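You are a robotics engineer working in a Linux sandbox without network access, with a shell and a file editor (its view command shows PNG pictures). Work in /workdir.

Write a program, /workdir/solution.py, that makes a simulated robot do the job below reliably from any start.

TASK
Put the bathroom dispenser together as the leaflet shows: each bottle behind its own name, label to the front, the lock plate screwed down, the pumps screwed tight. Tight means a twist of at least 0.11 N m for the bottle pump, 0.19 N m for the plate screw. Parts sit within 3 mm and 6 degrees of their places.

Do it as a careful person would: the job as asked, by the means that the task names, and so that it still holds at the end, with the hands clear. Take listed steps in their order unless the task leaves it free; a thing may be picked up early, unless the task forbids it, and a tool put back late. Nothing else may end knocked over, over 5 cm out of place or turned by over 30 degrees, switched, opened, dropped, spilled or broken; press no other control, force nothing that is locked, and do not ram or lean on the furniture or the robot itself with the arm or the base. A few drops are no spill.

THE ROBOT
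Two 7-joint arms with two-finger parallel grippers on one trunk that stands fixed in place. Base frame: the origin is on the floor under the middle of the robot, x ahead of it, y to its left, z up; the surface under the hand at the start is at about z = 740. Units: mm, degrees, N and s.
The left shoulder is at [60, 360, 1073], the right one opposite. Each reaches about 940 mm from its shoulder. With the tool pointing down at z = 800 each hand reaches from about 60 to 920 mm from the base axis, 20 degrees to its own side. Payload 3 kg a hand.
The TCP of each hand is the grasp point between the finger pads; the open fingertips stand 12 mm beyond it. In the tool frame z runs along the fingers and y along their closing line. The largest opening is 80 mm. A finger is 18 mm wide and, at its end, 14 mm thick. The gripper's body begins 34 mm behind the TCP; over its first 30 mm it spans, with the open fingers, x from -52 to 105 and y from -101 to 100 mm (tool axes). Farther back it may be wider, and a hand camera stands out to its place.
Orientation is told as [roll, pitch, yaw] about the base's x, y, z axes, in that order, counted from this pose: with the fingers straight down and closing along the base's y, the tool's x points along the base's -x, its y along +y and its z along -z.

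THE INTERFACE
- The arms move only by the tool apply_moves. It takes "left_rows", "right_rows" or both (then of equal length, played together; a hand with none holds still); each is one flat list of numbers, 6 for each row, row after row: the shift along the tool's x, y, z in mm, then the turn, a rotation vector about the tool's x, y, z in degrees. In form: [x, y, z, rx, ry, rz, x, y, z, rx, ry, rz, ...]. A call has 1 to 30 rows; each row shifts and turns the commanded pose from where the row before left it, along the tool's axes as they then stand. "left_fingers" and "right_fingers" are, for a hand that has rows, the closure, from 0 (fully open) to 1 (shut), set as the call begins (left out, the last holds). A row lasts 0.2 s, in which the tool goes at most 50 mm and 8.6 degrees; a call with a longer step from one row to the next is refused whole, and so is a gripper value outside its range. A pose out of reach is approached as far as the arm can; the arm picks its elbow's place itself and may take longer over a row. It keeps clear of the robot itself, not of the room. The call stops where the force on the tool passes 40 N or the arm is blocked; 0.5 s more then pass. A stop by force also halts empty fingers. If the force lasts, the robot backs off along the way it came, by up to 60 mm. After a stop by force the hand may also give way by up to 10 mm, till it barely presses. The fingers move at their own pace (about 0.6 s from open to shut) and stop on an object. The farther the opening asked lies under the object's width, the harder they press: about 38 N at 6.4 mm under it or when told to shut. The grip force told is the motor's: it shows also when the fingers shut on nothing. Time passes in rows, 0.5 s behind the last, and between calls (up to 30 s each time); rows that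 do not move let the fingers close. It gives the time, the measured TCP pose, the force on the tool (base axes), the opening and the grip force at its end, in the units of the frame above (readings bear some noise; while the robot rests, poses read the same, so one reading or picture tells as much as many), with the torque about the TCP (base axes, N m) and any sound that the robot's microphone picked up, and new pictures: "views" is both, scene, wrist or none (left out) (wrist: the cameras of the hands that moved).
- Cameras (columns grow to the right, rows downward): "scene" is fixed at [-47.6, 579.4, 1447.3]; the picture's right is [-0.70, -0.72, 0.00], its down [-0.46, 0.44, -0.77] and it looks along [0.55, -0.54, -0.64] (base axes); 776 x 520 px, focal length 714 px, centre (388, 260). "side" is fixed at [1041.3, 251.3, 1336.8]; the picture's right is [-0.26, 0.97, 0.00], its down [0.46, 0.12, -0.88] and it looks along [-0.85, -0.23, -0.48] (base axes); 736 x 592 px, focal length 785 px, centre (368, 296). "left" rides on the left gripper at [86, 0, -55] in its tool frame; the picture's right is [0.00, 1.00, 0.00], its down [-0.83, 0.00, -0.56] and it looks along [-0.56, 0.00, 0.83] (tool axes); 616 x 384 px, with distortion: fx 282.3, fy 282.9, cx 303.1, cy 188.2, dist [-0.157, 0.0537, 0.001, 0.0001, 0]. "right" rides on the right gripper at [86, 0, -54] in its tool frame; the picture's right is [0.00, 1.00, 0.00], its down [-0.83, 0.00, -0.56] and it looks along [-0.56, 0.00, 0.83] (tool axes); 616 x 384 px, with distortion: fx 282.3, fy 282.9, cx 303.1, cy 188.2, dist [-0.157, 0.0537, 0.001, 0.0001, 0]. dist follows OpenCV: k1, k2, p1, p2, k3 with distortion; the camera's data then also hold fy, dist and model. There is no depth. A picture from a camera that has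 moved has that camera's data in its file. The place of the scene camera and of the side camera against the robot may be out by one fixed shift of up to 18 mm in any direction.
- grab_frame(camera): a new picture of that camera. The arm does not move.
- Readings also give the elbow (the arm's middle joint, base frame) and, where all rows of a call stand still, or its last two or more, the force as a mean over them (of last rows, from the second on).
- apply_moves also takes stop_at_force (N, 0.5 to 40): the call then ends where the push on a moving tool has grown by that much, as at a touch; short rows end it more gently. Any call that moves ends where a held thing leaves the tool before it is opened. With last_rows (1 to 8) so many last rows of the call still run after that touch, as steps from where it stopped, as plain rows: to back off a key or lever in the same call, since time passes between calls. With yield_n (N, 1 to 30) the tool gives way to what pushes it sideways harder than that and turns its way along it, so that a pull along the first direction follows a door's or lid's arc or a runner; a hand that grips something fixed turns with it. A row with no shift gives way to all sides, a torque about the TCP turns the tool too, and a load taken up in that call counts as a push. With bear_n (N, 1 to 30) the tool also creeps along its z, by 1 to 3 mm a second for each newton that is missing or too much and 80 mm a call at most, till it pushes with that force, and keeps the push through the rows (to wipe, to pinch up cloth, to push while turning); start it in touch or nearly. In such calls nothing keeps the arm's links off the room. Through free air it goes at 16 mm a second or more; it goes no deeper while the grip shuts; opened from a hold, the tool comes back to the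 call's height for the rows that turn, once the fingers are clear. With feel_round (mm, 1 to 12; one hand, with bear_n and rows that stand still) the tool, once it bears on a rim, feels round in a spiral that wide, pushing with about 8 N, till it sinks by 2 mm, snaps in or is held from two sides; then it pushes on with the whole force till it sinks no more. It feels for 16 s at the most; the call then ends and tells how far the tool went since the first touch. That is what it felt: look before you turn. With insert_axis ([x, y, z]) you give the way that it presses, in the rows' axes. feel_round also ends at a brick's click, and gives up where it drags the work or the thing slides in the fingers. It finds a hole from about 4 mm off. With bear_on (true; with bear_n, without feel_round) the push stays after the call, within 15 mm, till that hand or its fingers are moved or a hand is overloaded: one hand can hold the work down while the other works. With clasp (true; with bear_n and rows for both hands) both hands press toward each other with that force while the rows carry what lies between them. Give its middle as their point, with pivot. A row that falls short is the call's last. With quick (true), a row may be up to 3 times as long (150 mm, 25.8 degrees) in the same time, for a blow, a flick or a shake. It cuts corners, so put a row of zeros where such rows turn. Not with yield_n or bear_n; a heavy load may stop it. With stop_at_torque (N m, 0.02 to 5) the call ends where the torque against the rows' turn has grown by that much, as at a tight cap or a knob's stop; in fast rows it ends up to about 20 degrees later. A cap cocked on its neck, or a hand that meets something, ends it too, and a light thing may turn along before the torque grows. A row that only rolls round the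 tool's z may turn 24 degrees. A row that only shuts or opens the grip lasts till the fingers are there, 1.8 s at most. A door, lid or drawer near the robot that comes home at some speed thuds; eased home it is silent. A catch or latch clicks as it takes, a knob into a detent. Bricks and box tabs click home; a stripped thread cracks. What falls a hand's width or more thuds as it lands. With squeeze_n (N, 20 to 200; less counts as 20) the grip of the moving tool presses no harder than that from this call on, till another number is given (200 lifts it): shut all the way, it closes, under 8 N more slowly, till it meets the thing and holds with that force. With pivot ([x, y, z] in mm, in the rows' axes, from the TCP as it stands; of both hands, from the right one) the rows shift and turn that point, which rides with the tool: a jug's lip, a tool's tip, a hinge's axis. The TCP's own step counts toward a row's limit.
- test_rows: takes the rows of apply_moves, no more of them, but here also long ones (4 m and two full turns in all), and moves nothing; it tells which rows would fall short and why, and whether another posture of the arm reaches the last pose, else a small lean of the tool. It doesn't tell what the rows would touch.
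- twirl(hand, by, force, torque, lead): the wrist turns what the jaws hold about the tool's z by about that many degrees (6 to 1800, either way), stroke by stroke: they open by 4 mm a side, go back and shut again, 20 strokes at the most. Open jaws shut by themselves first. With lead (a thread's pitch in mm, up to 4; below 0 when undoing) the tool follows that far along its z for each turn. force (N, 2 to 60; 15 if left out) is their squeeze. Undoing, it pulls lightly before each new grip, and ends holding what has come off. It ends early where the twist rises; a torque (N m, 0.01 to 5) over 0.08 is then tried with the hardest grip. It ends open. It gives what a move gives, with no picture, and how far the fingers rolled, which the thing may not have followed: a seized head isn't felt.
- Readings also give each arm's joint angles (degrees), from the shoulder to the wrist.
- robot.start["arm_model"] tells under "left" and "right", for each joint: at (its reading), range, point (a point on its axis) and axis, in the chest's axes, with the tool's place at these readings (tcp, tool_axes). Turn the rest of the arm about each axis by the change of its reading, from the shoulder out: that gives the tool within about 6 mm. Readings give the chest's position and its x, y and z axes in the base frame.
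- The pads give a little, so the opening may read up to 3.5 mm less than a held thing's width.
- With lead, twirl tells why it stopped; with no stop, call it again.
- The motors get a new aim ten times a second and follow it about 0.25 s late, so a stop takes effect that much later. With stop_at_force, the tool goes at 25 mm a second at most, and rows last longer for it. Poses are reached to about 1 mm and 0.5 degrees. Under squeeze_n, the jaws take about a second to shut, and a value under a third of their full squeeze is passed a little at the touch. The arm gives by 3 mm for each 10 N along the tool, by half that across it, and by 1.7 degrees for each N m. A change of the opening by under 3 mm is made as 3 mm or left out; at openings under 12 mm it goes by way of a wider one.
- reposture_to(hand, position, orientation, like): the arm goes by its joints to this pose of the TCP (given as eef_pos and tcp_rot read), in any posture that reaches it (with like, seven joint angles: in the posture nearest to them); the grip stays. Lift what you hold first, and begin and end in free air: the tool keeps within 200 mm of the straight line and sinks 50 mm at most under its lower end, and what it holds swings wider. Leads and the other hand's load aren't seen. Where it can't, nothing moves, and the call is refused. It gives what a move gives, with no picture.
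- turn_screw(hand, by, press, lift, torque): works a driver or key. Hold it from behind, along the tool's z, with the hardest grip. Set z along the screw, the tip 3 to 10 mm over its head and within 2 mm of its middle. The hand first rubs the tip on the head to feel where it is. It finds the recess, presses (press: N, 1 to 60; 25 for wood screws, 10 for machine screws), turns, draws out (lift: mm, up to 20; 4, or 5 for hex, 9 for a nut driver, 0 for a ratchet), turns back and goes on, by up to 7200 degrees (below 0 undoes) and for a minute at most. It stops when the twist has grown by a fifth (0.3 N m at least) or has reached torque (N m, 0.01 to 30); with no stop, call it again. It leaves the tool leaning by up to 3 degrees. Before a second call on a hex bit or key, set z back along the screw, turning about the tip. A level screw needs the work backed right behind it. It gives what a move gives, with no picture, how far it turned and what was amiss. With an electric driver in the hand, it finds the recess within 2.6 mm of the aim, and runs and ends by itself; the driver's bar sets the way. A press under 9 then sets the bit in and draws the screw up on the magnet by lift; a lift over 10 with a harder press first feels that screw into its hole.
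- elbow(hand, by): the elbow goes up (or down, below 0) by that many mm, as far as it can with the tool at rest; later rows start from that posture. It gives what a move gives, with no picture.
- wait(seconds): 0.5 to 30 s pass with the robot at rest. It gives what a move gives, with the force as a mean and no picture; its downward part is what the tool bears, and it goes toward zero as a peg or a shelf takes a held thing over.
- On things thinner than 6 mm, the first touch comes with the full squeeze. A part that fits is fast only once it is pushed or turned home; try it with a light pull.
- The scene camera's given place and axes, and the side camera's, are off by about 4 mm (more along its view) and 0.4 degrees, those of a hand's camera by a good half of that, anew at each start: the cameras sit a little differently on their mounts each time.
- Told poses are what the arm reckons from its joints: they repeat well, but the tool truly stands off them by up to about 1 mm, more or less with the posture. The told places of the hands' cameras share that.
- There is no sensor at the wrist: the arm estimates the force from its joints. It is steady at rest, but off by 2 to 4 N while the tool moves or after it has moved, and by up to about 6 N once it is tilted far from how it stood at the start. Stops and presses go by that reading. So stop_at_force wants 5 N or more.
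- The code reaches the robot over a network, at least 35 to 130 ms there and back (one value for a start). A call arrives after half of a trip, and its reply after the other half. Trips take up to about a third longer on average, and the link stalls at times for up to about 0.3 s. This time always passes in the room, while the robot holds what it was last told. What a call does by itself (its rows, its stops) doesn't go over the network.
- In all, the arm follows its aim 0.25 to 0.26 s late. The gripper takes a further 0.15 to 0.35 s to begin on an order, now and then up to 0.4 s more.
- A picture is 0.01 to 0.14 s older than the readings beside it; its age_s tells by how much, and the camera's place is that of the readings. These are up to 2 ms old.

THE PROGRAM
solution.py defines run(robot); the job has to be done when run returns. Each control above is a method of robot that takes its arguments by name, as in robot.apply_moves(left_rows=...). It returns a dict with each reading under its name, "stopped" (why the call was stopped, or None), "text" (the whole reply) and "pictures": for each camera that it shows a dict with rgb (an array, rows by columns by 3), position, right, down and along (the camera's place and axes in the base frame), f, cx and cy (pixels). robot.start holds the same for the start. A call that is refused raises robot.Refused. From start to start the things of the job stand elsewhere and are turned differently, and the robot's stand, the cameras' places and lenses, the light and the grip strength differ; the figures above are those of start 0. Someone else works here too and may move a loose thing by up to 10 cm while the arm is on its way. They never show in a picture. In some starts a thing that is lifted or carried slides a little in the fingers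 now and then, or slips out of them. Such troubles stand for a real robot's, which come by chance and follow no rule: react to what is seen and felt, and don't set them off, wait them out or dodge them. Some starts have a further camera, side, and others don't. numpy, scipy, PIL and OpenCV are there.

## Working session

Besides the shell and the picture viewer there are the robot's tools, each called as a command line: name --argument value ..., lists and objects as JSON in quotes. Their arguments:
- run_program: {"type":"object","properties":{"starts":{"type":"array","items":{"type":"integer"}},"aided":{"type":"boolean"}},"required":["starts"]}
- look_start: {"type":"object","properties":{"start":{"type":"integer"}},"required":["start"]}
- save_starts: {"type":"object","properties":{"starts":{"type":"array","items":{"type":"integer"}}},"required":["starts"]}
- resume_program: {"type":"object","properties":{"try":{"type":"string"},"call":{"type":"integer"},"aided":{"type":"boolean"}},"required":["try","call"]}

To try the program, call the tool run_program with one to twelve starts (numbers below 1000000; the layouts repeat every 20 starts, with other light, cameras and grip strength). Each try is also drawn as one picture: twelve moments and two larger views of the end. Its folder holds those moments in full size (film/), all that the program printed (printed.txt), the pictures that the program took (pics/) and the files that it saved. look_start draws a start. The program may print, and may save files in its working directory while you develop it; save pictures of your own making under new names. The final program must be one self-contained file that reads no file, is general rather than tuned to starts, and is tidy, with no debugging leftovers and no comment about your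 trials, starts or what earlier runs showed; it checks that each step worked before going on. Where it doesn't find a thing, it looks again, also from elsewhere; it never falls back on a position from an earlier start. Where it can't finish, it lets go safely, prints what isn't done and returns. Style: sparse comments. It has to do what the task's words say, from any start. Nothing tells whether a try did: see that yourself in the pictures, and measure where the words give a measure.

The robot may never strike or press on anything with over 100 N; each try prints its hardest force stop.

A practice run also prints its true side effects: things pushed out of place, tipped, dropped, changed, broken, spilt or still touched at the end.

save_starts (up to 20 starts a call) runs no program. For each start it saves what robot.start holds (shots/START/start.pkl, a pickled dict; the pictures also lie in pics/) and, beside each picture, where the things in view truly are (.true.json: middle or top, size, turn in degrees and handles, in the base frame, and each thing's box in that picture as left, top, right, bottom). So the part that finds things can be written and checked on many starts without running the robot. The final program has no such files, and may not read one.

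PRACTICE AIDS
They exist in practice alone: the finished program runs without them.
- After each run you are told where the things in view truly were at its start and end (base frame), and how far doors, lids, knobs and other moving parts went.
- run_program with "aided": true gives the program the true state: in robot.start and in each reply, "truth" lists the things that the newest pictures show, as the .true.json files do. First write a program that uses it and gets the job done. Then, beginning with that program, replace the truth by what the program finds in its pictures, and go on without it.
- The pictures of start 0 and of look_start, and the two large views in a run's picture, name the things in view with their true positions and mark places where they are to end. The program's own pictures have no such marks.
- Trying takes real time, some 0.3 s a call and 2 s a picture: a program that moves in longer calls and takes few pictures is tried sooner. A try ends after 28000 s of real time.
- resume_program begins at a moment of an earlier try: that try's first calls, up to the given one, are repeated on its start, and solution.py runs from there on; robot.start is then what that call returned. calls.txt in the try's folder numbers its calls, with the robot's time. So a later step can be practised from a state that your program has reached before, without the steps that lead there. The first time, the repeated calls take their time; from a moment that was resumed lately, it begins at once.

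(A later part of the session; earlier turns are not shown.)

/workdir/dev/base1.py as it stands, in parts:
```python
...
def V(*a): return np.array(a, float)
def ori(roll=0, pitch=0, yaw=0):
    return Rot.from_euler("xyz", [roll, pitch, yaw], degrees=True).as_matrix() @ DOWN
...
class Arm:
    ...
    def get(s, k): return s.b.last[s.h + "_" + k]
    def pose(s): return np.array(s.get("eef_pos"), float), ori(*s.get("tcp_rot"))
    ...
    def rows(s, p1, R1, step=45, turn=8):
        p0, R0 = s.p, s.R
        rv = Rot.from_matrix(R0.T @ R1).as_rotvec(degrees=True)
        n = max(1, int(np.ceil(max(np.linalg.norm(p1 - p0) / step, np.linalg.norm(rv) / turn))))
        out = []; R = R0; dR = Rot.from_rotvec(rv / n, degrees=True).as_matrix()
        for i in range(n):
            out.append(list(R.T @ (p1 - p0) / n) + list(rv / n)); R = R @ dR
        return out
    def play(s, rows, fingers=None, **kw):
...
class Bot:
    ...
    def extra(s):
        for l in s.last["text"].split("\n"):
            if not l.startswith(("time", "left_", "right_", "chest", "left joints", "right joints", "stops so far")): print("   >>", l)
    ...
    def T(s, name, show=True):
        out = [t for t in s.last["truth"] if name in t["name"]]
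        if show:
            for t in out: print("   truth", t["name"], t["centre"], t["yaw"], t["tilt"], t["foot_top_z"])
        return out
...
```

View /workdir/start0/pics/000_side.png

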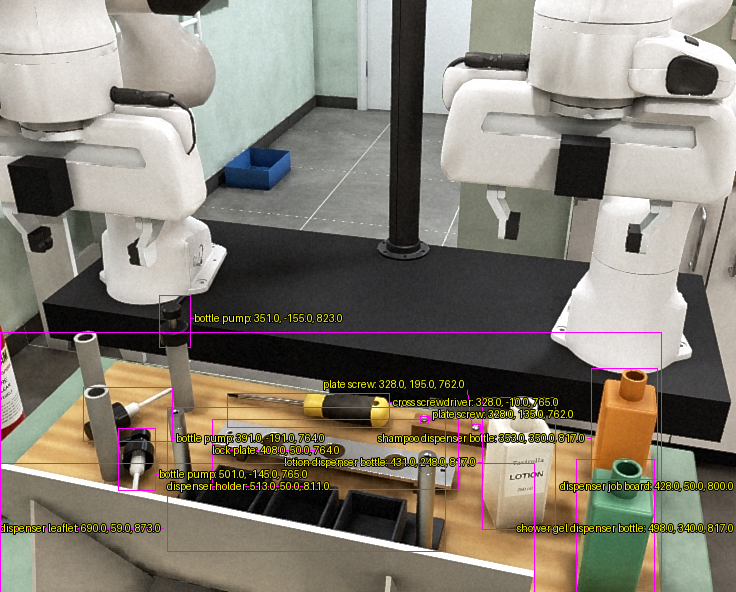

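```bash
cd /workdir; ls runs/002_start0 runs/005_start6 runs/008_start6 runs/011_start6; cat runs/011_start6/printed.txt | head -80; cat runs/008_start6/calls.txt | tail -50
```

```text
runs/002_start0:
bottles_t.pkl
calls.txt
film
film.png
holder_f.pkl
holder_t.pkl
leaf1.pkl
leaf2.pkl
leaf3.pkl
leaf4.pkl
leaf5.pkl
leaf6.pkl
pics
plate_t.pkl
printed.txt
pump_f.pkl
pump_f2.pkl
pump_l.pkl
pumps_t.pkl
screws_t.pkl
solution.py

runs/005_start6:
above_plate.pkl
above_screw0.pkl
above_screw1.pkl
calls.txt
film
film.png
held_plate.pkl
held_screw0.pkl
held_screw1.pkl
hole_l.pkl
hole_l2.pkl
in_screw0.pkl
in_screw1.pkl
left_screw0.pkl
left_screw1.pkl
pics
printed.txt
solution.py

runs/008_start6:
calls.txt
drv_at.pkl
drv_down.pkl
drv_held.pkl
drv_side.pkl
drv_side2.pkl
drv_side3.pkl
film
film.png
ho_done.pkl
ho_done_l.pkl
ho_far.pkl
ho_near.pkl
over.pkl
pics
printed.txt
solution.py

runs/011_start6:
calls.txt
film
film.png
in0.pkl
in1.pkl
in2.pkl
over0.pkl
over1.pkl
over2.pkl
pics
printed.txt
solution.py
go r [ 561.2  -72.1 1070. ] [  0.   0. 170.] err [-0.2  0.6  0.2] [ 0.   0.  -0.1] F [0.1, 0.9, -2.4] w 29.0 q [   2    6   28  112   -3   63 -138] t 188.7
go r [ 561.2  -72.1 1070.2] [  0.   0. 170.] err [-0.2  0.6  0. ] [ 0.   0.  -0.2] F [0.1, 0.8, -2.5] w 29.0 q [   2    6   28  112   -3   63 -138] t 189.6
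tip [558.8 -71.4 894.2]
down [558.9 -71.8 884.2] [-1.4, 0.2, 9.4] [-0.19, 0.14, 0.12]
turned [558.  -72.9 883.9] [-2.8, -0.9, 8.1] [-0.37, 0.3, 0.09] [-0.4, 0.0, -10.0] 196.2
[([563.0, 172.0, 878.0], -87.0, 0), ([559.0, -72.0, 878.0], 93.0, 0), ([561.0, 50.0, 811.0], -91.0, 0)]
go r [ 556.   -71.6 1066.9] [ -0.   0. -10.] err [ 0.1 -0.2 -5. ] [ 0.4  0.  -0. ] F [-0.6, 0.9, -3.1] w 29.0 q [ 11   5  19 114  -2  62  42] t 197.0
go r [ 561.2  -72.1 1061.8] [  0.   0. 170.] err [ 0.6  0.5 -1.8] [-0.1  0.2  0. ] F [-1.5, -0.1, 4.4] w 29.0 q [   4    7   26  113   -3   62 -138] t 202.9
tip [558.9 -71.7 884. ]
down [558.9 -71.6 884. ] [-1.7, 0.0, 6.9] [-0.31, 0.22, 0.06]
turned [560.1 -73.2 883.5] [-0.1, -1.9, 7.9] [-0.64, 0.09, -0.03] [-0.6, -0.2, -10.0] 209.5
[([563.0, 172.0, 878.0], -87.0, 0), ([559.0, -72.0, 878.0], -87.0, 0), ([561.0, 50.0, 811.0], -91.0, 0)]
go r [ 557.6  -71.2 1066.5] [ -1.  -0. -10.] err [ 0.1 -0.5 -6. ] [ 0.2 -0.   0. ] F [-0.3, -0.7, -3.3] w 29.0 q [ 13   6  18 114  -2  61  42] t 210.3
go r [ 561.2  -72.1 1062.5] [  0.   0. 170.] err [-0.   0.2 -0.4] [ 0.3 -0.2 -0.2] F [-1.0, -2.5, 7.4] w 29.0 q [   6    6   24  113   -3   61 -138] t 216.2
tip [559.7 -71.  886.1]
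down [559.7 -70.9 886.1] [-0.8, -2.4, 6.9] [-0.53, 0.22, 0.01]
turned [561.4 -72.8 884. ] [0.1, -3.7, 6.3] [-0.74, -0.12, 0.05] [0.1, -0.5, -10.1] 222.8
[([563.0, 172.0, 878.0], -87.0, 0), ([559.0, -72.0, 877.0], 148.0, 0), ([561.0, 50.0, 811.0], -91.0, 0)]
go r [ 557.6  -72.7 1067. ] [  0.  -1. -10.] err [-0.7  1.6 -4.9] [1.  0.3 0.1] F [-0.8, 0.9, -1.9] w 28.7 q [ 14   5  17 114  -1  60  41] t 223.6
go r [ 561.2  -72.1 1061.9] [  0.   0. 170.] err [-0.5  2.6 -4. ] [1.1 0.1 0.1] F [1.3, 0.7, -0.9] w 28.7 q [   7    6   23  113   -2   60 -139] t 229.5
tip [558.2 -65.9 881.9]
down [557.9 -64.9 880.2] [-0.2, 1.7, 6.2] [0.17, -0.2, 0.07]
turned [559.3 -74.4 878. ] [1.7, -3.6, 5.3] [-0.97, -0.21, 0.04] [-0.6, -0.1, -9.8] 236.0
[([563.0, 172.0, 878.0], -87.0, 0), ([559.0, -72.0, 877.0], 7.0, 0), ([561.0, 50.0, 811.0], -91.0, 0)]
go r [ 557.1  -72.5 1061. ] [ -1.  -0. -10.] err [-1.7  1.2 -4.1] [0.8 1.  0.1] F [0.2, -1.2, -2.6] w 29.0 q [ 16   6  15 114  -1  62  40] t 236.8
go r [ 561.2  -72.1 1057.7] [  0.   0. 170.] err [-1.3  3.5 -3.2] [1.6 0.4 0.2] F [1.0, 0.0, -1.9] w 29.0 q [   8    6   22  114   -1   60 -139] t 242.6
tip [556.3 -63.6 878.6]
down [556.9 -63.6 877.8] [-0.6, -0.5, 6.7] [0.01, 0.36, 0.09]
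turned [560.7 -66.  877.8] [1.1, -1.0, 7.6] [-0.5, -0.27, 0.08] [0.9, -0.2, -10.0] 249.2
[([563.0, 172.0, 878.0], -87.0, 0), ([559.0, -72.0, 877.0], 69.0, 0), ([561.0, 50.0, 811.0], -91.0, 0)]
go r [ 557.4  -68.5 1060.8] [  1.  -0. -10.] err [-0.8  0.  -5.4] [0.7 0.3 0.1] F [1.6, 0.8, -2.6] w 29.0 q [ 16   5  14 115   0  59  40] t 250.1
go r [ 561.2  -72.1 1055.6] [  0.   0. 170.] err [-1.   1.4 -2. ] [ 1.3  0.7 -0.2] F [1.5, 2.7, 3.7] w 29.0 q [   8    6   22  114   -1   60 -139] t 256.0
tip [555.9 -66.5 877.7]
down [555.7 -66.4 877.6] [0.1, 2.4, 7.6] [0.08, 0.31, -0.14]
turned [556.7 -63.7 877.7] [-1.2, 4.3, 7.1] [0.47, 0.05, 0.14] [1.6, 0.9, -9.9] 266.1
[([563.0, 172.0, 878.0], -87.0, 0), ([559.0, -72.0, 877.0], 69.0, 0), ([561.0, 50.0, 811.0], -91.0, 0)]
go r [ 556.4  -68.9 1060.6] [  2.   1. -10.] err [-0.7 -2.1 -5.2] [-1.   0.1  0. ] F [1.4, 0.9, -3.4] w 28.7 q [ 17   6  14 114   0  61  40] t 266.8
go r [ 561.2  -72.1 1056.1] [  0.   0. 170.] err [-0.3 -0.6 -2.7] [-0.7  0.2 -0.1] F [-1.0, 3.0, 3.3] w 28.7 q [   9    7   21  113   -3   61 -138] t 272.7
tip [558.  -74.7 877.4]
down [557.9 -74.8 877.3] [-0.7, 3.0, 8.2] [0.05, 0.28, 0.0]
turned [560.1 -73.7 877.1] [0.2, 2.0, 5.3] [0.38, -0.02, -0.01] [-0.3, -0.4, -9.9] 280.0
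[([563.0, 172.0, 878.0], -87.0, 0), ([559.0, -72.0, 877.0], 69.0, 0), ([561.0, 50.0, 811.0], -91.0, 0)]
go r [ 556.8  -72.5 1060.1] [ -0.  -0. -10.] err [-0.6 -0.2 -5.4] [-0.5  0.4 -0. ] F [0.4, 0.1, -2.5] w 28.7 q [ 18   6  13 114  -2  61  42] t 280.8
go r [ 561.2  -72.1 1055.2] [  0.   0. 170.] err [-0.5  0.1 -2. ] [-0.7  0.4 -0.4] F [-0.8, 0.5, 2.3] w 28.7 q [  10    7   21  113   -3   61 -137] t 286.7
tip [557.1 -74.1 877.2]
down [557.3 -74.3 877.1] [-1.1, -0.2, 8.0] [-0.11, 0.18, 0.09]
turned [558.6 -67.6 877.5] [0.9, 3.6, 8.4] [0.52, -0.07, 0.12] [0.4, 0.3, -10.0] 293.1
[([563.0, 172.0, 878.0], -87.0, 0), ([559.0, -72.0, 877.0], 69.0, 0), ([561.0, 50.0, 811.0], -91.0, 0)]
go r [ 557.1  -68.9 1060.5] [  0.   0. -10.] err [-0.4 -2.2 -6.3] [-1.   0.2  0. ] F [1.0, 1.6, -1.9] w 28.7 q [ 18   6  12 114  -2  61  41] t 293.9
go r [ 561.2  -72.1 1053.9] [  0.   0. 170.] err [-0.8 -0.7 -0.9] [-0.4  0.7 -0.3] F [1.0, 3.4, 7.8] w 28.7 q [  10    7   21  113   -3   61 -138] t 299.8
tip [556.1 -73.9 877. ]
down [556.4 -74.2 877. ] [1.2, 3.2, 6.2] [0.08, 0.3, 0.01]
turned [559.2 -72.8 876.9] [0.6, 3.6, 7.5] [0.52, 0.03, 0.16] [-0.2, -0.3, -10.2] 306.7
[([563.0, 172.0, 878.0], -87.0, 0), ([559.0, -72.0, 877.0], 69.0, 0), ([561.0, 50.0, 811.0], -91.0, 0)]
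go r [ 556.2  -71.9 1059.9] [ -0.  -0. -10.] err [-0.4 -2.3 -6. ] [-0.8  0.7 -0. ] F [0.2, 0.3, -0.8] w 28.7 q [ 18   6  12 114  -2  62  42] t 307.6
go r [ 561.2  -72.1 1053.9] [  0.   0. 170.] err [ 0.9 -1.8 -1.1] [-0.9  0.6 -0.1] F [0.4, 0.2, 5.2] w 28.7 q [  10    7   21  113   -3   62 -138] t 313.5
tip [558.1 -76.6 876.9]
down [558.  -76.4 876.7] [0.4, 0.2, 7.5] [-0.12, 0.03, 0.04]
turned [559.  -70.5 876.9] [-1.0, 3.6, 8.1] [0.46, 0.08, 0.04] [0.0, 0.0, -9.9] 320.0
[([563.0, 172.0, 878.0], -87.0, 0), ([559.0, -72.0, 877.0], 69.0, 0), ([561.0, 50.0, 811.0], -91.0, 0)]
go r [ 556.8  -70.4 1059.9] [  0.   0. -10.] err [ 0.1 -3.3 -6. ] [-0.8  0.7  0.1] F [-0.3, 0.7, -3.1] w 28.7 q [ 18   6  12 114  -2  62  41] t 321.0
go r [ 561.2  -72.1 1053.6] [  0.   0. 170.] err [ 0.4 -1.6 -1. ] [-0.6  0.8  0.1] F [1.0, 1.6, 7.3] w 28.7 q [  10    7   20  113   -3   62 -138] t 326.9
tip [556.9 -75.4 876.7]
down [556.9 -75.7 876.6] [0.5, 1.7, 7.7] [-0.07, 0.29, 0.0]
turned [559.3 -71.6 876.9] [0.0, 4.0, 7.4] [0.4, -0.33, -0.02] [0.1, 0.2, -9.9] 333.3
[([563.0, 172.0, 878.0], -87.0, 0), ([559.0, -72.0, 877.0], 69.0, 0), ([561.0, 50.0, 811.0], -91.0, 0)]
go r [ 557.6  -71.9 1059.9] [  0.   0. -10.] err [ 0.3 -2.1 -5.5] [-1.1  0.5 -0.5] F [0.4, 1.1, -2.8] w 28.7 q [ 18   6  12 113  -2  62  42] t 334.1
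go r [ 561.2  -72.1 1054. ] [  0.   0. 170.] err [-0.4 -1.  -1.3] [-1.   0.3  0. ] F [-0.8, 0.5, 5.8] w 28.7 q [  10    7   20  113   -4   61 -138] t 340.0
tip [557.7 -76.  876.7]
down [557.8 -76.2 876.6] [-0.3, 0.2, 5.8] [-0.12, 0.07, -0.05]
turned [559.  -71.  876.8] [-0.3, 3.7, 6.8] [0.22, -0.4, 0.04] [-0.1, 0.0, -9.7] 348.9
[([563.0, 172.0, 878.0], -87.0, 0), ([559.0, -72.0, 877.0], 69.0, 0), ([561.0, 50.0, 811.0], -91.0, 0)]
go r [ 556.8  -70.6 1059.8] [ -0.   0. -10.] err [-0.3 -1.9 -4.6] [-0.9  0.5 -0.7] F [-0.8, 1.0, -2.8] w 28.7 q [ 18   6  12 114  -2  62  42] t 349.6
go r [ 561.2  -72.1 1054.9] [  0.   0. 170.] err [ 0.3 -1.5 -2.1] [-0.7  0.4 -0.3] F [-0.3, 1.4, 2.0] w 28.7 q [  10    7   20  113   -3   61 -138] t 355.6
tip [557.9 -75.8 876.8]
down [557.8 -75.7 876.6] [-0.1, 1.0, 7.4] [-0.13, 0.17, 0.08]
turned [559.2 -71.5 876.7] [0.0, 3.0, 6.9] [0.32, -0.07, 0.0] [0.2, -0.1, -10.3] 362.1
[([563.0, 172.0, 878.0], -87.0, 0), ([559.0, -72.0, 877.0], 69.0, 0), ([561.0, 50.0, 811.0], -91.0, 0)]
go r [ 556.6  -72.  1059.7] [  0.  -0. -10.] err [ 0.4 -1.7 -4.8] [-1.1  0.6  0. ] F [0.2, 2.3, -2.7] w 28.7 q [ 18   6  12 114  -2  62  42] t 362.9
go r [ 561.2  -72.1 1054.9] [  0.   0. 170.] err [ 0.4 -1.5 -2.1] [-0.9  0.4 -0.3] F [-1.2, 1.2, 2.6] w 28.7 q [  10    7   20  113   -4   62 -138] t 368.9
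69 107.8 s apply_moves
70 108.6 s apply_moves
71 108.6 s grab_frame
72 109.8 s apply_moves
73 111.7 s apply_moves
74 112.9 s apply_moves
75 112.9 s grab_frame
76 114.8 s apply_moves
77 114.8 s grab_frame
78 119.7 s apply_moves
79 120.7 s apply_moves
80 121.8 s apply_moves
81 121.8 s grab_frame
82 122.6 s apply_moves
83 126.3 s apply_moves
84 129.2 s apply_moves
85 132.3 s apply_moves
86 135.6 s reposture_to
87 137.1 s apply_moves
88 138.9 s apply_moves
89 138.9 s grab_frame
90 140.6 s apply_moves
91 141.5 s apply_moves
92 141.6 s grab_frame
93 143.1 s apply_moves
94 146.1 s apply_moves
95 149.0 s apply_moves
96 151.2 s apply_moves
97 153.5 s apply_moves
98 153.5 s grab_frame
99 155.3 s apply_moves
100 155.4 s grab_frame
101 157.2 s apply_moves
102 158.4 s apply_moves
103 159.7 s apply_moves
104 159.8 s grab_frame
105 159.8 s grab_frame
106 163.1 s apply_moves
107 165.3 s apply_moves
108 165.3 s grab_frame
109 168.9 s apply_moves
110 169.0 s grab_frame
111 172.4 s apply_moves
112 172.5 s grab_frame
113 175.8 s apply_moves
114 175.9 s grab_frame
115 180.0 s apply_moves
116 183.2 s apply_moves
117 184.9 s apply_moves
118 184.9 s grab_frame
```

```bash
cd /workdir; cat > dev/e8.py <<'EOF'
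def run(robot):
    b = Bot(robot); L, R = b.L, b.R
    b.extra = lambda: [print("   >>", l) for l in b.last["text"].split("\n") if not l.startswith(("time", "left_", "right_", "chest", "left joints", "right joints", "stops so far"))]
    tip = V(-1.8, 0.0, 176)
    def tp():
        p, Rm = R.pose(); return p + Rm @ tip
    def raw(rows, **kw):
        b.last = robot.apply_moves(right_rows=[float(v) for r in rows for v in r], **kw); b.extra(); return b.last["stopped"]
    def aim(T, Rr, tol=0.35, n=4):
        for i in range(n):
            p, Rm = R.pose(); e = T - tp()
            rv = Rot.from_matrix(Rm.T @ Rr).as_rotvec(degrees=True)
            if np.linalg.norm(e[:2]) < tol and abs(e[2]) < 1.2: break
            if np.linalg.norm(rv) < 0.7: rv = rv * 0
            raw([list(Rm.T @ e) + list(rv)], pivot=list(tip))
            print("     aim", (T - tp()).round(2).tolist(), R.get("tcp_rot"))
    S = V(559, -72, 886)
    Rr = ori(0, 0, 190)
    R.play(R.rows(S + V(0, 0, 8) - Rr @ tip, Rr) + [[0] * 6])
    for k in range(12):
        aim(S + V(0, 0, 3), Rr)
        raw([[0] * 6] * 4, bear_n=8); print("down", tp(), R.get("wrist_force"), R.get("torque"))
        step = 20 if k < 6 else 8
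        try:
            st = raw([[0, 0, 0, 0, 0, step]] * (240 // step), pivot=list(tip), bear_n=8, stop_at_torque=0.25)
        except robot.Refused as e:
            print("refused", e); st = raw([[0, 0, 0, 0, 0, 8]] * 30, pivot=list(tip), bear_n=8, stop_at_torque=0.25)
        print(k, "turned", tp(), R.get("wrist_force"), R.get("torque"), R.get("tcp_rot"), b.last["time"])
        print([(t["centre"], t["yaw"], t["tilt"]) for t in b.T("plate screw", False)[1:] + b.T("holder", False)])
        if st: break
        S[2] = tp()[2] + 2
        raw([[0, 0, -10, 0, 0, 0]] + [[0] * 6]); print("   up", tp())
        raw([[0, 0, 0, 0, 0, -24]] * 10 + [[0] * 6], pivot=list(tip)); print("   back", tp(), R.get("tcp_rot"))
    for j in range(6):
        raw([[0] * 6] * 3); print("rest", tp(), R.get("wrist_force"), R.get("torque"), R.get("tcp_rot"))
        st = raw([[0, 0, 0, 0, 0, 2]] * 2, pivot=list(tip), bear_n=10)
        print([(t["centre"], t["yaw"], t["tilt"]) for t in b.T("plate screw", False)[1:] + b.T("holder", False)])
EOF
cat dev/base1.py dev/e8.py > solution.py
```

```text
(no output)
```

resume_program --try "008_start6" --call 118 --aided true

```text
start 6: the program ran to its end; ended at 346 s after 90 calls; force stops 0; side effects: bathset driver is still touched; picture: runs/012_start6/film.png
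truly, at the start (base frame, mm): shampoo dispenser bottle middle [403.0, 350.0, 817.0], turned -90.0 degrees; shower gel dispenser bottle middle [548.0, 340.0, 817.0], turned -90.0 degrees; lotion dispenser bottle middle [468.0, 255.0, 817.0], turned -90.0 degrees; lock plate middle [458.0, 50.0, 764.0], turned -90.0 degrees; bottle pump middle [401.0, -155.0, 823.0], turned -90.0 degrees; bottle pump middle [441.0, -245.0, 823.0], turned -90.0 degrees; bottle pump middle [531.0, -175.0, 823.0], turned -90.0 degrees; plate screw middle [378.0, 195.0, 762.0], turned -90.0 degrees; plate screw middle [378.0, 135.0, 762.0], turned -90.0 degrees; dispenser leaflet middle [732.0, 8.0, 873.0], turned -90.0 degrees; dispenser holder middle [563.0, 50.0, 811.0], turned -90.0 degrees; dispenser job board middle [478.0, 50.0, 800.0], turned -90.0 degrees; cross screwdriver middle [378.0, -10.0, 765.0], turned -90.0 degrees
truly, at the end (base frame, mm): shampoo dispenser bottle middle [562.0, 120.0, 829.0], turned -92.0 degrees; shower gel dispenser bottle middle [561.0, 50.0, 829.0], turned -92.0 degrees; lotion dispenser bottle middle [560.0, -19.0, 829.0], turned -91.0 degrees; lock plate middle [562.0, 51.0, 875.0], turned -91.0 degrees; bottle pump middle [401.0, -155.0, 823.0], turned -90.0 degrees; bottle pump middle [441.0, -245.0, 823.0], turned -90.0 degrees; bottle pump middle [531.0, -175.0, 823.0], turned -90.0 degrees; plate screw middle [563.0, 172.0, 878.0], turned -87.0 degrees; plate screw middle [559.0, -72.0, 873.0], turned 144.0 degrees; cross screwdriver middle [558.0, -76.0, 982.0], turned -100.0 degrees; dispenser leaflet middle [732.0, 8.0, 873.0], turned -90.0 degrees; dispenser holder middle [561.0, 50.0, 811.0], turned -91.0 degrees; dispenser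 job board middle [478.0, 50.0, 800.0], turned -90.0 degrees
] [-0.13, 0.05, 0.09]
8 turned [559.5 -73.8 881.1] [-0.9, -2.0, 7.3] [-0.15, 0.1, 0.11] [-0.4, -0.3, -49.8] 287.8
[([559.0, -72.0, 875.0], 14.0, 0), ([561.0, 50.0, 811.0], -91.0, 0)]
   up [558.8 -72.5 886.5]
   back [559.3 -72.5 886.3] [0.0, -0.2, -170.0]
     aim [-0.02, -0.88, -0.19] [0.0, -0.2, -170.1]
     aim [-0.32, 0.02, 0.31] [0.0, -0.2, -170.1]
down [557.2 -72.1 881. ] [-1.4, 1.2, 8.2] [-0.07, 0.34, 0.17]
9 turned [559.1 -72.9 879.4] [-0.5, 1.0, 5.7] [-0.05, 0.27, 0.09] [-0.3, 0.1, -50.0] 301.1
[([559.0, -72.0, 874.0], 137.0, 0), ([561.0, 50.0, 811.0], -91.0, 0)]
   up [558.9 -72.9 885.1]
   back [558.  -72.5 885.6] [0.2, 0.0, -170.1]
     aim [-0.93, 0.31, 0.2] [0.2, 0.0, -170.2]
     aim [0.37, -0.59, 0.9] [0.2, 0.0, -170.2]
     aim [0.07, 0.41, -0.1] [0.2, 0.0, -170.2]
     aim [0.07, 0.41, -0.1] [0.2, 0.0, -170.2]
down [558.3 -71.6 880.3] [-2.0, -0.2, 8.0] [-0.27, 0.18, 0.17]
10 turned [559.2 -73.  878.9] [-1.4, -0.3, 5.0] [-0.12, 0.09, 0.02] [-0.3, 0.0, -50.0] 315.7
[([559.0, -72.0, 874.0], -44.0, 0), ([561.0, 50.0, 811.0], -91.0, 0)]
   up [559.3 -72.1 884.6]
   back [559.2 -71.5 884.1] [0.0, 0.1, -170.2]
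     aim [-0.33, -0.24, -0.09] [0.0, 0.1, -170.1]
     aim [0.27, 1.06, 0.21] [0.0, 0.1, -170.1]
     aim [0.27, -0.09, -0.5] [0.0, 0.0, -170.1]
down [558.2 -71.9 879.9] [-0.7, -1.2, 8.7] [-0.05, 0.49, 0.09]
11 turned [559.3 -73.3 878.5] [-0.9, -0.1, 8.0] [-0.16, 0.22, 0.09] [-0.4, -0.2, -49.7] 329.6
[([559.0, -72.0, 873.0], 144.0, 0), ([561.0, 50.0, 811.0], -91.0, 0)]
   up [558.8 -71.5 883.7]
   back [558.9 -71.5 884. ] [-0.1, 0.1, -170.0]
rest [558.9 -71.6 883.3] [-0.4, 1.5, -2.7] [0.0, -0.1, -0.04] [-0.1, 0.1, -170.1]
[([559.0, -72.0, 873.0], 144.0, 0), ([561.0, 50.0, 811.0], -91.0, 0)]
rest [558.1 -72.  879.4] [-2.5, -1.0, 9.9] [-0.07, 0.14, 0.05] [0.1, -0.3, -173.9]
[([559.0, -72.0, 873.0], 144.0, 0), ([561.0, 50.0, 811.0], -91.0, 0)]
rest [558.4 -71.8 879.4] [-2.0, 0.4, 7.7] [-0.14, 0.15, -0.02] [0.1, -0.2, -177.8]
[([559.0, -72.0, 873.0], 144.0, 0), ([561.0, 50.0, 811.0], -91.0, 0)]
rest [558.4 -71.7 879.3] [-2.1, 0.7, 9.9] [-0.05, 0.1, -0.05] [0.1, -0.2, 178.3]
[([559.0, -72.0, 873.0], 144.0, 0), ([561.0, 50.0, 811.0], -91.0, 0)]
rest [558.4 -71.8 879.3] [-1.0, 0.3, 10.8] [-0.07, 0.38, -0.06] [0.1, -0.3, 174.2]
[([559.0, -72.0, 873.0], 144.0, 0), ([561.0, 50.0, 811.0], -91.0, 0)]
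rest [558.8 -71.7 879.3] [-1.3, 0.7, 8.1] [-0.14, 0.13, -0.05] [0.0, -0.2, 170.1]
[([559.0, -72.0, 873.0], 144.0, 0), ([561.0, 50.0, 811.0], -91.0, 0)]
```

```bash
cd /workdir; head -90 runs/012_start6/printed.txt
```

```text
     aim [1.17, 0.21, 0.1] [0.0, 0.0, -170.2]
     aim [-0.63, -0.29, -0.1] [0.0, 0.0, -170.2]
     aim [-0.63, -0.28, -0.6] [0.0, 0.0, -169.7]
     aim [0.57, 0.12, 0.6] [0.0, 0.0, -169.7]
down [559.2 -71.  885.3] [-1.1, 0.9, 7.1] [-0.05, 0.12, 0.03]
0 turned [557.7 -72.6 883.9] [-1.1, 1.2, 6.9] [-0.29, 0.39, -0.01] [-0.4, -0.1, -49.9] 196.9
[([559.0, -72.0, 878.0], 47.0, 0), ([561.0, 50.0, 811.0], -91.0, 0)]
   up [558.2 -72.6 889. ]
   back [558.1 -72.3 888.6] [0.0, 0.0, -170.5]
     aim [-0.23, 0.01, -0.39] [0.0, 0.0, -170.0]
down [558.8 -71.2 884.8] [-1.5, 1.2, 8.9] [-0.17, 0.16, 0.03]
1 turned [558.  -73.1 884.6] [-1.7, -0.7, 6.4] [-0.33, 0.2, -0.12] [-0.6, 0.0, -49.8] 206.3
[([559.0, -72.0, 878.0], -139.0, 0), ([561.0, 50.0, 811.0], -91.0, 0)]
   up [559.6 -71.9 889.3]
   back [559.5 -71.9 890. ] [0.0, 0.1, -170.1]
     aim [0.27, 0.16, 0.51] [0.0, 0.1, -170.1]
down [558.5 -71.4 884.5] [-1.5, 1.2, 8.6] [-0.07, 0.26, -0.03]
2 turned [558.1 -73.1 883.9] [-1.2, -0.5, 6.0] [-0.27, 0.34, -0.06] [-0.4, -0.3, -49.9] 216.2
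[([559.0, -72.0, 877.0], 34.0, 0), ([561.0, 50.0, 811.0], -91.0, 0)]
   up [558.8 -72.3 889.4]
   back [558.8 -72.2 889.6] [0.0, 0.0, -170.3]
down [558.1 -71.5 884.2] [-1.9, 0.0, 9.2] [-0.1, 0.37, 0.1]
3 turned [558.1 -72.9 883.5] [-1.1, 0.0, 7.0] [-0.23, 0.33, 0.06] [-0.5, -0.2, -50.0] 224.8
[([559.0, -72.0, 877.0], -157.0, 0), ([561.0, 50.0, 811.0], -91.0, 0)]
   up [558.6 -72.  889.2]
   back [559.1 -72.3 888.7] [-0.1, 0.1, -170.3]
     aim [0.02, 0.15, -0.08] [-0.1, 0.1, -170.2]
down [558.5 -71.7 882.3] [-1.3, 0.3, 9.0] [-0.12, 0.3, 0.0]
4 turned [558.3 -72.9 881.7] [-0.9, -0.4, 7.8] [-0.33, 0.29, -0.02] [-0.5, -0.2, -49.9] 234.5
[([559.0, -72.0, 876.0], -37.0, 0), ([561.0, 50.0, 811.0], -91.0, 0)]
   up [559.1 -72.  887.2]
   back [558.6 -72.1 887.7] [-0.1, 0.0, -170.2]
     aim [-0.47, -0.48, 0.51] [-0.1, 0.0, -169.7]
     aim [0.83, 0.22, -0.09] [-0.1, 0.0, -169.8]
     aim [-0.07, -0.38, 0.11] [-0.1, 0.0, -169.8]
     aim [-0.07, -0.38, 0.11] [-0.1, 0.0, -169.8]
down [558.3 -71.4 882.8] [-1.9, 0.4, 8.2] [0.06, 0.41, 0.08]
5 turned [559.1 -72.9 881.3] [-0.8, 0.2, 6.2] [-0.27, 0.22, -0.03] [-0.1, -0.1, -49.7] 245.9
[([559.0, -72.0, 876.0], 138.0, 0), ([561.0, 50.0, 811.0], -91.0, 0)]
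   up [559.4 -72.5 887.2]
   back [559.4 -72.8 886.8] [-0.1, 0.0, -170.2]
     aim [-0.48, -0.54, -0.59] [-0.1, 0.1, -169.9]
     aim [0.52, -0.14, 0.01] [-0.1, 0.1, -169.8]
     aim [-0.18, -0.34, 0.31] [-0.1, 0.1, -169.8]
     aim [-0.78, 0.66, -0.49] [-0.1, 0.1, -169.8]
down [557.7 -72.3 882.5] [-1.3, 0.5, 5.9] [0.06, 0.32, 0.13]
6 turned [559.  -73.4 881.2] [-1.7, -1.2, 6.3] [-0.18, 0.26, 0.02] [-0.4, -0.2, -49.8] 260.5
[([559.0, -72.0, 875.0], -43.0, 0), ([561.0, 50.0, 811.0], -91.0, 0)]
   up [558.9 -72.8 886.6]
   back [558.7 -72.3 886.8] [-0.1, 0.0, -170.1]
     aim [-0.27, 0.11, 0.21] [-0.1, 0.0, -170.0]
down [559.8 -71.8 883.9] [-1.3, 0.6, 8.3] [0.0, 0.17, 0.06]
7 turned [559.5 -74.1 881.4] [-2.5, -0.2, 7.2] [-0.4, 0.22, -0.05] [-0.1, -0.2, -50.1] 272.9
[([559.0, -72.0, 875.0], 105.0, 0), ([561.0, 50.0, 811.0], -91.0, 0)]
   up [559.3 -72.  886.7]
   back [559.6 -72.3 886.7] [-0.1, 0.0, -170.1]
     aim [-0.47, -0.6, -0.19] [-0.1, 0.0, -170.2]
     aim [0.33, 0.6, -0.29] [-0.1, 0.0, -170.2]
     aim [0.43, -0.2, -0.39] [-0.1, 0.0, -170.2]
     aim [-0.27, 0.56, 0.4] [-0.1, -0.1, -170.2]
down [559.6 -72.  883.3] [-0.5, 1.0, 5.9] [-0.13, 0.05, 0.09]
8 turned [559.5 -73.8 881.1] [-0.9, -2.0, 7.3] [-0.15, 0.1, 0.11] [-0.4, -0.3, -49.8] 287.8
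[([559.0, -72.0, 875.0], 14.0, 0), ([561.0, 50.0, 811.0], -91.0, 0)]
   up [558.8 -72.5 886.5]
   back [559.3 -72.5 886.3] [0.0, -0.2, -170.0]
     aim [-0.02, -0.88, -0.19] [0.0, -0.2, -170.1]
     aim [-0.32, 0.02, 0.31] [0.0, -0.2, -170.1]
down [557.2 -72.1 881. ] [-1.4, 1.2, 8.2] [-0.07, 0.34, 0.17]
9 turned [559.1 -72.9 879.4] [-0.5, 1.0, 5.7] [-0.05, 0.27, 0.09] [-0.3, 0.1, -50.0] 301.1
[([559.0, -72.0, 874.0], 137.0, 0), ([561.0, 50.0, 811.0], -91.0, 0)]
   up [558.9 -72.9 885.1]
   back [558.  -72.5 885.6] [0.2, 0.0, -170.1]
     aim [-0.93, 0.31, 0.2] [0.2, 0.0, -170.2]
     aim [0.37, -0.59, 0.9] [0.2, 0.0, -170.2]
     aim [0.07, 0.41, -0.1] [0.2, 0.0, -170.2]
     aim [0.07, 0.41, -0.1] [0.2, 0.0, -170.2]
down [558.3 -71.6 880.3] [-2.0, -0.2, 8.0] [-0.27, 0.18, 0.17]
10 turned [559.2 -73.  878.9] [-1.4, -0.3, 5.0] [-0.12, 0.09, 0.02] [-0.3, 0.0, -50.0] 315.7
[([559.0, -72.0, 874.0], -44.0, 0), ([561.0, 50.0, 811.0], -91.0, 0)]
   up [559.3 -72.1 884.6]
   back [559.2 -71.5 884.1] [0.0, 0.1, -170.2]
     aim [-0.33, -0.24, -0.09] [0.0, 0.1, -170.1]
     aim [0.27, 1.06, 0.21] [0.0, 0.1, -170.1]
     aim [0.27, -0.09, -0.5] [0.0, 0.0, -170.1]
down [558.2 -71.9 879.9] [-0.7, -1.2, 8.7] [-0.05, 0.49, 0.09]
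11 turned [559.3 -73.3 878.5] [-0.9, -0.1, 8.0] [-0.16, 0.22, 0.09] [-0.4, -0.2, -49.7] 329.6
[([559.0, -72.0, 873.0], 144.0, 0), ([561.0, 50.0, 811.0], -91.0, 0)]
   up [558.8 -71.5 883.7]
   back [558.9 -71.5 884. ] [-0.1, 0.1, -170.0]
rest [558.9 -71.6 883.3] [-0.4, 1.5, -2.7] [0.0, -0.1, -0.04] [-0.1, 0.1, -170.1]
```

```bash
cd /workdir; tail -22 runs/012_start6/calls.txt; cat > dev/e9.py <<'EOF'
def run(robot):
    b = Bot(robot); L, R = b.L, b.R
    tip = V(-1.8, 0.0, 176)
    def tp():
        p, Rm = R.pose(); return p + Rm @ tip
    def raw(rows, **kw):
        b.last = robot.apply_moves(right_rows=[float(v) for r in rows for v in r], **kw); b.extra(); return b.last["stopped"]
    def tr(): return [(t["centre"], t["yaw"]) for t in b.T("plate screw", False)[1:] + b.T("holder", False)]
    for k in range(3):
        raw([[0] * 6] * 3, bear_n=12)
        for j in range(8):
            st = raw([[0, 0, 0, 0, 0, 6]] * 5, pivot=list(tip), bear_n=12, stop_at_torque=0.22)
            print(k, j, tp(), R.get("wrist_force"), R.get("torque"), R.get("tcp_rot"), tr(), st)
            if st: break
        if st: break
        raw([[0, 0, -10, 0, 0, 0]] + [[0] * 6]); print("   up", tp())
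        raw([[0, 0, 0, 0, 0, -24]] * 10 + [[0] * 6], pivot=list(tip)); print("   back", tp(), R.get("tcp_rot"))
    for j in range(8):
        st = raw([[0, 0, 0, 0, 0, 2]] * 2, pivot=list(tip), bear_n=12)
        print("more", tp(), R.get("wrist_force"), R.get("torque"), R.get("tcp_rot"), tr(), st)
EOF
cat dev/base1.py dev/e9.py > solution.py
```

```text
187 315.7 s apply_moves
188 316.6 s apply_moves
189 319.5 s apply_moves
190 320.2 s apply_moves
191 321.0 s apply_moves
192 321.7 s apply_moves
193 323.1 s apply_moves
194 329.6 s apply_moves
195 330.6 s apply_moves
196 333.5 s apply_moves
197 334.6 s apply_moves
198 335.6 s apply_moves
199 336.7 s apply_moves
200 337.7 s apply_moves
201 338.8 s apply_moves
202 339.8 s apply_moves
203 340.9 s apply_moves
204 341.9 s apply_moves
205 343.0 s apply_moves
206 343.9 s apply_moves
207 345.1 s apply_moves
208 346.0 s apply_moves
```

resume_program --try "012_start6" --call 196 --aided true

```text
start 6: the program ran to its end; ended at 347 s after 12 calls; force stops 0; side effects: bathset driver is still touched; picture: runs/013_start6/film.png
truly, at the start (base frame, mm): shampoo dispenser bottle middle [403.0, 350.0, 817.0], turned -90.0 degrees; shower gel dispenser bottle middle [548.0, 340.0, 817.0], turned -90.0 degrees; lotion dispenser bottle middle [468.0, 255.0, 817.0], turned -90.0 degrees; lock plate middle [458.0, 50.0, 764.0], turned -90.0 degrees; bottle pump middle [401.0, -155.0, 823.0], turned -90.0 degrees; bottle pump middle [441.0, -245.0, 823.0], turned -90.0 degrees; bottle pump middle [531.0, -175.0, 823.0], turned -90.0 degrees; plate screw middle [378.0, 195.0, 762.0], turned -90.0 degrees; plate screw middle [378.0, 135.0, 762.0], turned -90.0 degrees; dispenser leaflet middle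 [732.0, 8.0, 873.0], turned -90.0 degrees; dispenser holder middle [563.0, 50.0, 811.0], turned -90.0 degrees; dispenser job board middle [478.0, 50.0, 800.0], turned -90.0 degrees; cross screwdriver middle [378.0, -10.0, 765.0], turned -90.0 degrees
truly, at the end (base frame, mm): shampoo dispenser bottle middle [562.0, 120.0, 829.0], turned -92.0 degrees; shower gel dispenser bottle middle [561.0, 50.0, 829.0], turned -92.0 degrees; lotion dispenser bottle middle [560.0, -19.0, 829.0], turned -91.0 degrees; lock plate middle [562.0, 51.0, 875.0], turned -91.0 degrees; bottle pump middle [401.0, -155.0, 823.0], turned -90.0 degrees; bottle pump middle [441.0, -245.0, 823.0], turned -90.0 degrees; bottle pump middle [531.0, -175.0, 823.0], turned -90.0 degrees; plate screw middle [564.0, 172.0, 878.0], turned -87.0 degrees; plate screw middle [559.0, -72.0, 873.0], turned 103.0 degrees; cross screwdriver middle [556.0, -71.0, 981.0], turned -172.0 degrees; dispenser leaflet middle [732.0, 8.0, 873.0], turned -90.0 degrees; dispenser holder middle [561.0, 50.0, 811.0], turned -91.0 degrees; dispenser job board middle [478.0, 50.0, 800.0], turned -90.0 degrees
0 0 [558.7 -71.6 879.5] [-2.0, 0.0, 10.6] [-0.25, 0.19, 0.06] [0.2, -0.1, 160.0] [([559.0, -72.0, 873.0], 144.0), ([561.0, 50.0, 811.0], -91.0)] None
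0 1 [559.4 -71.9 878.3] [-1.7, 0.8, 8.7] [-0.13, 0.04, 0.1] [-0.1, 0.1, 130.2] [([559.0, -72.0, 873.0], 144.0), ([561.0, 50.0, 811.0], -91.0)] None
   >> stopped in row 3 (right hand): the torque grew by the amount asked; the commanded pose is now the measured one
0 2 [559.4 -71.9 878.2] [-1.2, 0.6, -1.0] [-0.02, -0.13, -0.11] [0.4, 0.1, 120.3] [([559.0, -72.0, 873.0], 132.0), ([561.0, 50.0, 811.0], -91.0)] stopped in row 3 (right hand): the torque grew by the amount asked; the commanded pose is now the measured one
more [559.5 -72.  878.3] [-1.7, -0.2, 14.0] [-0.05, 0.09, 0.17] [0.6, 0.3, 116.7] [([559.0, -72.0, 873.0], 131.0), ([561.0, 50.0, 811.0], -91.0)] None
more [559.5 -72.1 878.3] [-1.1, 0.1, 11.0] [-0.26, 0.27, 0.28] [0.4, 0.3, 112.7] [([559.0, -72.0, 873.0], 127.0), ([561.0, 50.0, 811.0], -91.0)] None
more [559.9 -71.8 878.4] [-1.6, 1.7, 11.6] [-0.11, 0.27, 0.31] [0.6, -0.1, 108.6] [([559.0, -72.0, 873.0], 123.0), ([561.0, 50.0, 811.0], -91.0)] None
more [559.6 -71.9 878.2] [-0.4, -0.2, 11.5] [-0.17, 0.36, 0.37] [0.4, 0.5, 104.8] [([559.0, -72.0, 873.0], 119.0), ([561.0, 50.0, 811.0], -91.0)] None
more [559.5 -72.1 878.5] [-1.8, 0.3, 10.9] [-0.23, 0.25, 0.37] [0.6, 0.5, 100.9] [([559.0, -72.0, 873.0], 115.0), ([561.0, 50.0, 811.0], -91.0)] None
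more [559.5 -72.1 878.5] [-0.9, 0.9, 9.2] [-0.16, 0.13, 0.31] [0.5, 0.5, 96.9] [([559.0, -72.0, 873.0], 111.0), ([561.0, 50.0, 811.0], -91.0)] None
more [559.4 -71.8 878.5] [-1.0, 0.3, 11.9] [-0.05, 0.36, 0.35] [0.4, 0.4, 93.1] [([559.0, -72.0, 873.0], 107.0), ([561.0, 50.0, 811.0], -91.0)] None
more [559.7 -71.9 878.3] [-0.3, 0.5, 9.4] [-0.13, 0.23, 0.55] [0.0, 0.4, 88.9] [([559.0, -72.0, 873.0], 103.0), ([561.0, 50.0, 811.0], -91.0)] None
```

```bash
cd /workdir; cat > dev/e9.py <<'EOF'
def run(robot):
    b = Bot(robot); L, R = b.L, b.R
    tip = V(-1.8, 0.0, 176)
    def tp():
        p, Rm = R.pose(); return p + Rm @ tip
    def raw(rows, **kw):
        b.last = robot.apply_moves(right_rows=[float(v) for r in rows for v in r], **kw); b.extra(); return b.last["stopped"]
    def tr(): return [(t["centre"][2], t["yaw"]) for t in b.T("plate screw", False)[1:] + b.T("holder", False)]
    print([robot.apply_moves(right_rows=[0] * 6)["right_torque"][2] for i in range(6)])
    print([robot.apply_moves(right_rows=[0] * 30)["right_torque"][2] for i in range(6)])
    print([robot.wait(seconds=1)["right_torque"][2] for i in range(6)])
    raw([[0] * 6] * 3, bear_n=12)
    for j in range(30):
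        st = raw([[0, 0, 0, 0, 0, 4]] * (5 if j < 3 else 2) + [[0] * 6] * 4, pivot=list(tip), bear_n=12)
        print(j, tp(), R.get("wrist_force"), R.get("torque")[2], R.get("tcp_rot"), tr(), st)
    print(b.last["text"])
EOF
cat dev/base1.py dev/e9.py > solution.py
```

```text
(no output)
```

resume_program --try "012_start6" --call 196 --aided true

```text
start 6: the program ran to its end; ended at 412 s after 49 calls; force stops 0; side effects: bathset driver is still touched; picture: runs/014_start6/film.png
truly, at the start (base frame, mm): shampoo dispenser bottle middle [403.0, 350.0, 817.0], turned -90.0 degrees; shower gel dispenser bottle middle [548.0, 340.0, 817.0], turned -90.0 degrees; lotion dispenser bottle middle [468.0, 255.0, 817.0], turned -90.0 degrees; lock plate middle [458.0, 50.0, 764.0], turned -90.0 degrees; bottle pump middle [401.0, -155.0, 823.0], turned -90.0 degrees; bottle pump middle [441.0, -245.0, 823.0], turned -90.0 degrees; bottle pump middle [531.0, -175.0, 823.0], turned -90.0 degrees; plate screw middle [378.0, 195.0, 762.0], turned -90.0 degrees; plate screw middle [378.0, 135.0, 762.0], turned -90.0 degrees; dispenser leaflet middle [732.0, 8.0, 873.0], turned -90.0 degrees; dispenser holder middle [563.0, 50.0, 811.0], turned -90.0 degrees; dispenser job board middle [478.0, 50.0, 800.0], turned -90.0 degrees; cross screwdriver middle [378.0, -10.0, 765.0], turned -90.0 degrees
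truly, at the end (base frame, mm): shampoo dispenser bottle middle [563.0, 120.0, 829.0], turned -92.0 degrees; shower gel dispenser bottle middle [561.0, 50.0, 829.0], turned -92.0 degrees; lotion dispenser bottle middle [560.0, -19.0, 829.0], turned -91.0 degrees; lock plate middle [562.0, 51.0, 875.0], turned -91.0 degrees; bottle pump middle [401.0, -155.0, 823.0], turned -90.0 degrees; bottle pump middle [441.0, -245.0, 823.0], turned -90.0 degrees; bottle pump middle [531.0, -175.0, 823.0], turned -90.0 degrees; plate screw middle [564.0, 172.0, 878.0], turned -87.0 degrees; plate screw middle [559.0, -72.0, 873.0], turned -32.0 degrees; cross screwdriver middle [561.0, -68.0, 981.0], turned 49.0 degrees; dispenser leaflet middle [732.0, 8.0, 873.0], turned -90.0 degrees; dispenser holder middle [561.0, 50.0, 811.0], turned -91.0 degrees; dispenser job board middle [478.0, 50.0, 800.0], turned -90.0 degrees
-91.0)] None
14 [560.5 -72.1 878.3] [0.9, -0.4, 10.4] 0.87 [-0.4, -0.3, 35.7] [(873.0, 50.0), (811.0, -91.0)] None
15 [560.6 -72.2 878.3] [1.0, -0.9, 10.8] 0.84 [-0.4, -0.4, 28.1] [(873.0, 43.0), (811.0, -91.0)] None
16 [560.7 -71.8 878.3] [0.1, -0.1, 10.3] 0.96 [-0.2, -0.6, 19.9] [(873.0, 35.0), (811.0, -91.0)] None
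17 [560.8 -72.  878.3] [0.0, 0.6, 9.0] 0.93 [-0.1, -0.5, 11.6] [(873.0, 27.0), (811.0, -91.0)] None
18 [560.7 -72.1 878.4] [0.5, -0.2, 9.9] 1.09 [-0.5, -0.4, 4.2] [(873.0, 20.0), (811.0, -91.0)] None
19 [560.4 -72.  878.3] [0.9, -1.0, 10.4] 1.3 [-0.2, -0.4, -3.6] [(873.0, 12.0), (811.0, -91.0)] None
20 [560.3 -71.7 878.1] [1.0, 0.0, 10.1] 1.37 [0.0, -0.7, -11.5] [(873.0, 5.0), (811.0, -91.0)] None
21 [560.3 -71.7 878.1] [0.6, -0.2, 10.9] 1.31 [0.0, -0.6, -19.4] [(873.0, -3.0), (811.0, -91.0)] None
22 [560.4 -71.6 878.2] [-0.6, 1.1, 11.0] 1.33 [-0.1, -0.4, -27.2] [(873.0, -11.0), (811.0, -91.0)] None
23 [560.1 -71.6 878.2] [1.0, 0.2, 9.8] 1.46 [0.1, -0.3, -35.1] [(873.0, -18.0), (811.0, -91.0)] None
24 [560.2 -71.7 878.1] [1.1, 0.9, 9.6] 1.53 [-0.1, -0.5, -42.9] [(873.0, -26.0), (811.0, -91.0)] None
25 [559.8 -71.4 878. ] [0.8, -1.2, 11.7] 1.53 [0.2, -0.4, -51.0] [(873.0, -31.0), (811.0, -91.0)] None
26 [558.8 -70.8 877.7] [-1.0, -0.1, 11.1] 1.23 [0.0, 0.1, -59.6] [(873.0, -32.0), (811.0, -91.0)] None
27 [560.4 -70.6 877.4] [-0.8, 0.9, 11.5] 1.14 [0.2, 0.0, -67.9] [(873.0, -32.0), (811.0, -91.0)] None
28 [560.4 -71.2 877.1] [-0.1, 0.4, 10.5] 0.81 [0.2, -0.1, -76.3] [(873.0, -32.0), (811.0, -91.0)] None
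29 [559.3 -71.9 876.5] [-1.4, 0.5, 10.5] 0.58 [0.0, 0.0, -84.7] [(873.0, -32.0), (811.0, -91.0)] None
time: 412.0
left_eef_pos: [399.1, 399.8, 1050.7]
left_tcp_rot: [0.1, 0.0, 0.1]
left_wrist_force: [0.1, -0.8, 0.1]
left_mean force: [0.03, -0.69, 0.04]
left_torque: [0.01, -0.03, 0.09]
left_width: 56.3
left_finger_force: 0.0
left_joint angles: [-133.0, 54.3, 132.0, 153.3, -39.0, 74.0, 26.8]
left_elbow: [-47.9, 566.0, 1302.1]
right_eef_pos: [559.1, -70.1, 1052.5]
right_tcp_rot: [0.0, 0.0, -84.7]
right_wrist_force: [-1.4, 0.5, 10.5]
right_mean force: [-1.66, 0.31, 10.46]
right_torque: [-0.24, 0.27, 0.58]
right_width: 32.9
right_finger_force: 42.9
right_joint angles: [22.9, 6.1, 7.5, 113.8, -0.9, 60.3, 115.5]
right_elbow: [162.1, -305.2, 1379.0]
right joints allow a turn about the tool's z of: [0.0, -330.0]
chest position: [-0.4, -0.1, 1072.9]
chest axes: [[1.0, 0.0, 0.0003], [0.0, 1.0, 0.0], [-0.0003, 0.0, 1.0]]
stops so far: 1, the hardest at 40 N
```

```bash
cd /workdir; head -20 runs/014_start6/printed.txt
```

```text
[-0.04, -0.04, -0.04, -0.03, -0.03, -0.03]
[-0.03, -0.03, -0.03, -0.03, -0.04, -0.03]
[-0.03, -0.03, -0.03, -0.03, -0.04, -0.03]
0 [558.7 -71.9 879.4] [-1.6, -0.5, 11.5] -0.01 [0.3, -0.2, 170.1] [(873.0, 144.0), (811.0, -91.0)] None
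1 [559.  -71.7 879.6] [-0.8, -0.4, 11.7] 0.02 [0.1, 0.3, 150.3] [(873.0, 144.0), (811.0, -91.0)] None
2 [559.3 -71.7 878.5] [-2.3, -0.3, 11.3] 0.04 [0.1, -0.1, 130.3] [(873.0, 144.0), (811.0, -91.0)] None
3 [559.2 -71.9 878.5] [-1.8, -0.3, 10.4] 0.18 [0.2, 0.1, 122.4] [(873.0, 136.0), (811.0, -91.0)] None
4 [559.4 -71.7 878.6] [-1.6, -0.1, 12.1] 0.12 [0.1, 0.2, 114.6] [(873.0, 129.0), (811.0, -91.0)] None
5 [559.4 -71.7 878.3] [-0.9, 0.6, 12.2] 0.29 [-0.2, 0.0, 106.5] [(873.0, 121.0), (811.0, -91.0)] None
6 [559.4 -71.8 878.3] [-1.3, -0.2, 11.4] 0.3 [0.0, 0.0, 98.9] [(873.0, 113.0), (811.0, -91.0)] None
7 [559.6 -71.9 878.4] [-0.3, -0.1, 11.0] 0.39 [-0.3, 0.1, 90.9] [(873.0, 105.0), (811.0, -91.0)] None
8 [559.7 -72.1 878.4] [-0.1, -0.1, 9.7] 0.59 [-0.4, 0.0, 83.0] [(873.0, 97.0), (811.0, -91.0)] None
9 [559.8 -71.9 878.4] [-1.2, -0.3, 11.1] 0.56 [-0.2, 0.2, 75.3] [(873.0, 90.0), (811.0, -91.0)] None
10 [559.8 -71.7 878.4] [-0.6, 0.4, 11.3] 0.72 [-0.2, 0.3, 67.2] [(873.0, 82.0), (811.0, -91.0)] None
11 [560.  -71.6 878.2] [-0.6, 0.5, 11.4] 0.67 [-0.2, -0.3, 59.4] [(873.0, 74.0), (811.0, -91.0)] None
12 [560.3 -71.7 878.2] [-0.6, 0.7, 10.3] 0.84 [-0.5, -0.3, 51.7] [(873.0, 66.0), (811.0, -91.0)] None
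13 [560.4 -72.1 878.3] [0.2, -0.5, 9.5] 0.91 [-0.6, -0.2, 43.7] [(873.0, 58.0), (811.0, -91.0)] None
14 [560.5 -72.1 878.3] [0.9, -0.4, 10.4] 0.87 [-0.4, -0.3, 35.7] [(873.0, 50.0), (811.0, -91.0)] None
15 [560.6 -72.2 878.3] [1.0, -0.9, 10.8] 0.84 [-0.4, -0.4, 28.1] [(873.0, 43.0), (811.0, -91.0)] None
16 [560.7 -71.8 878.3] [0.1, -0.1, 10.3] 0.96 [-0.2, -0.6, 19.9] [(873.0, 35.0), (811.0, -91.0)] None
```

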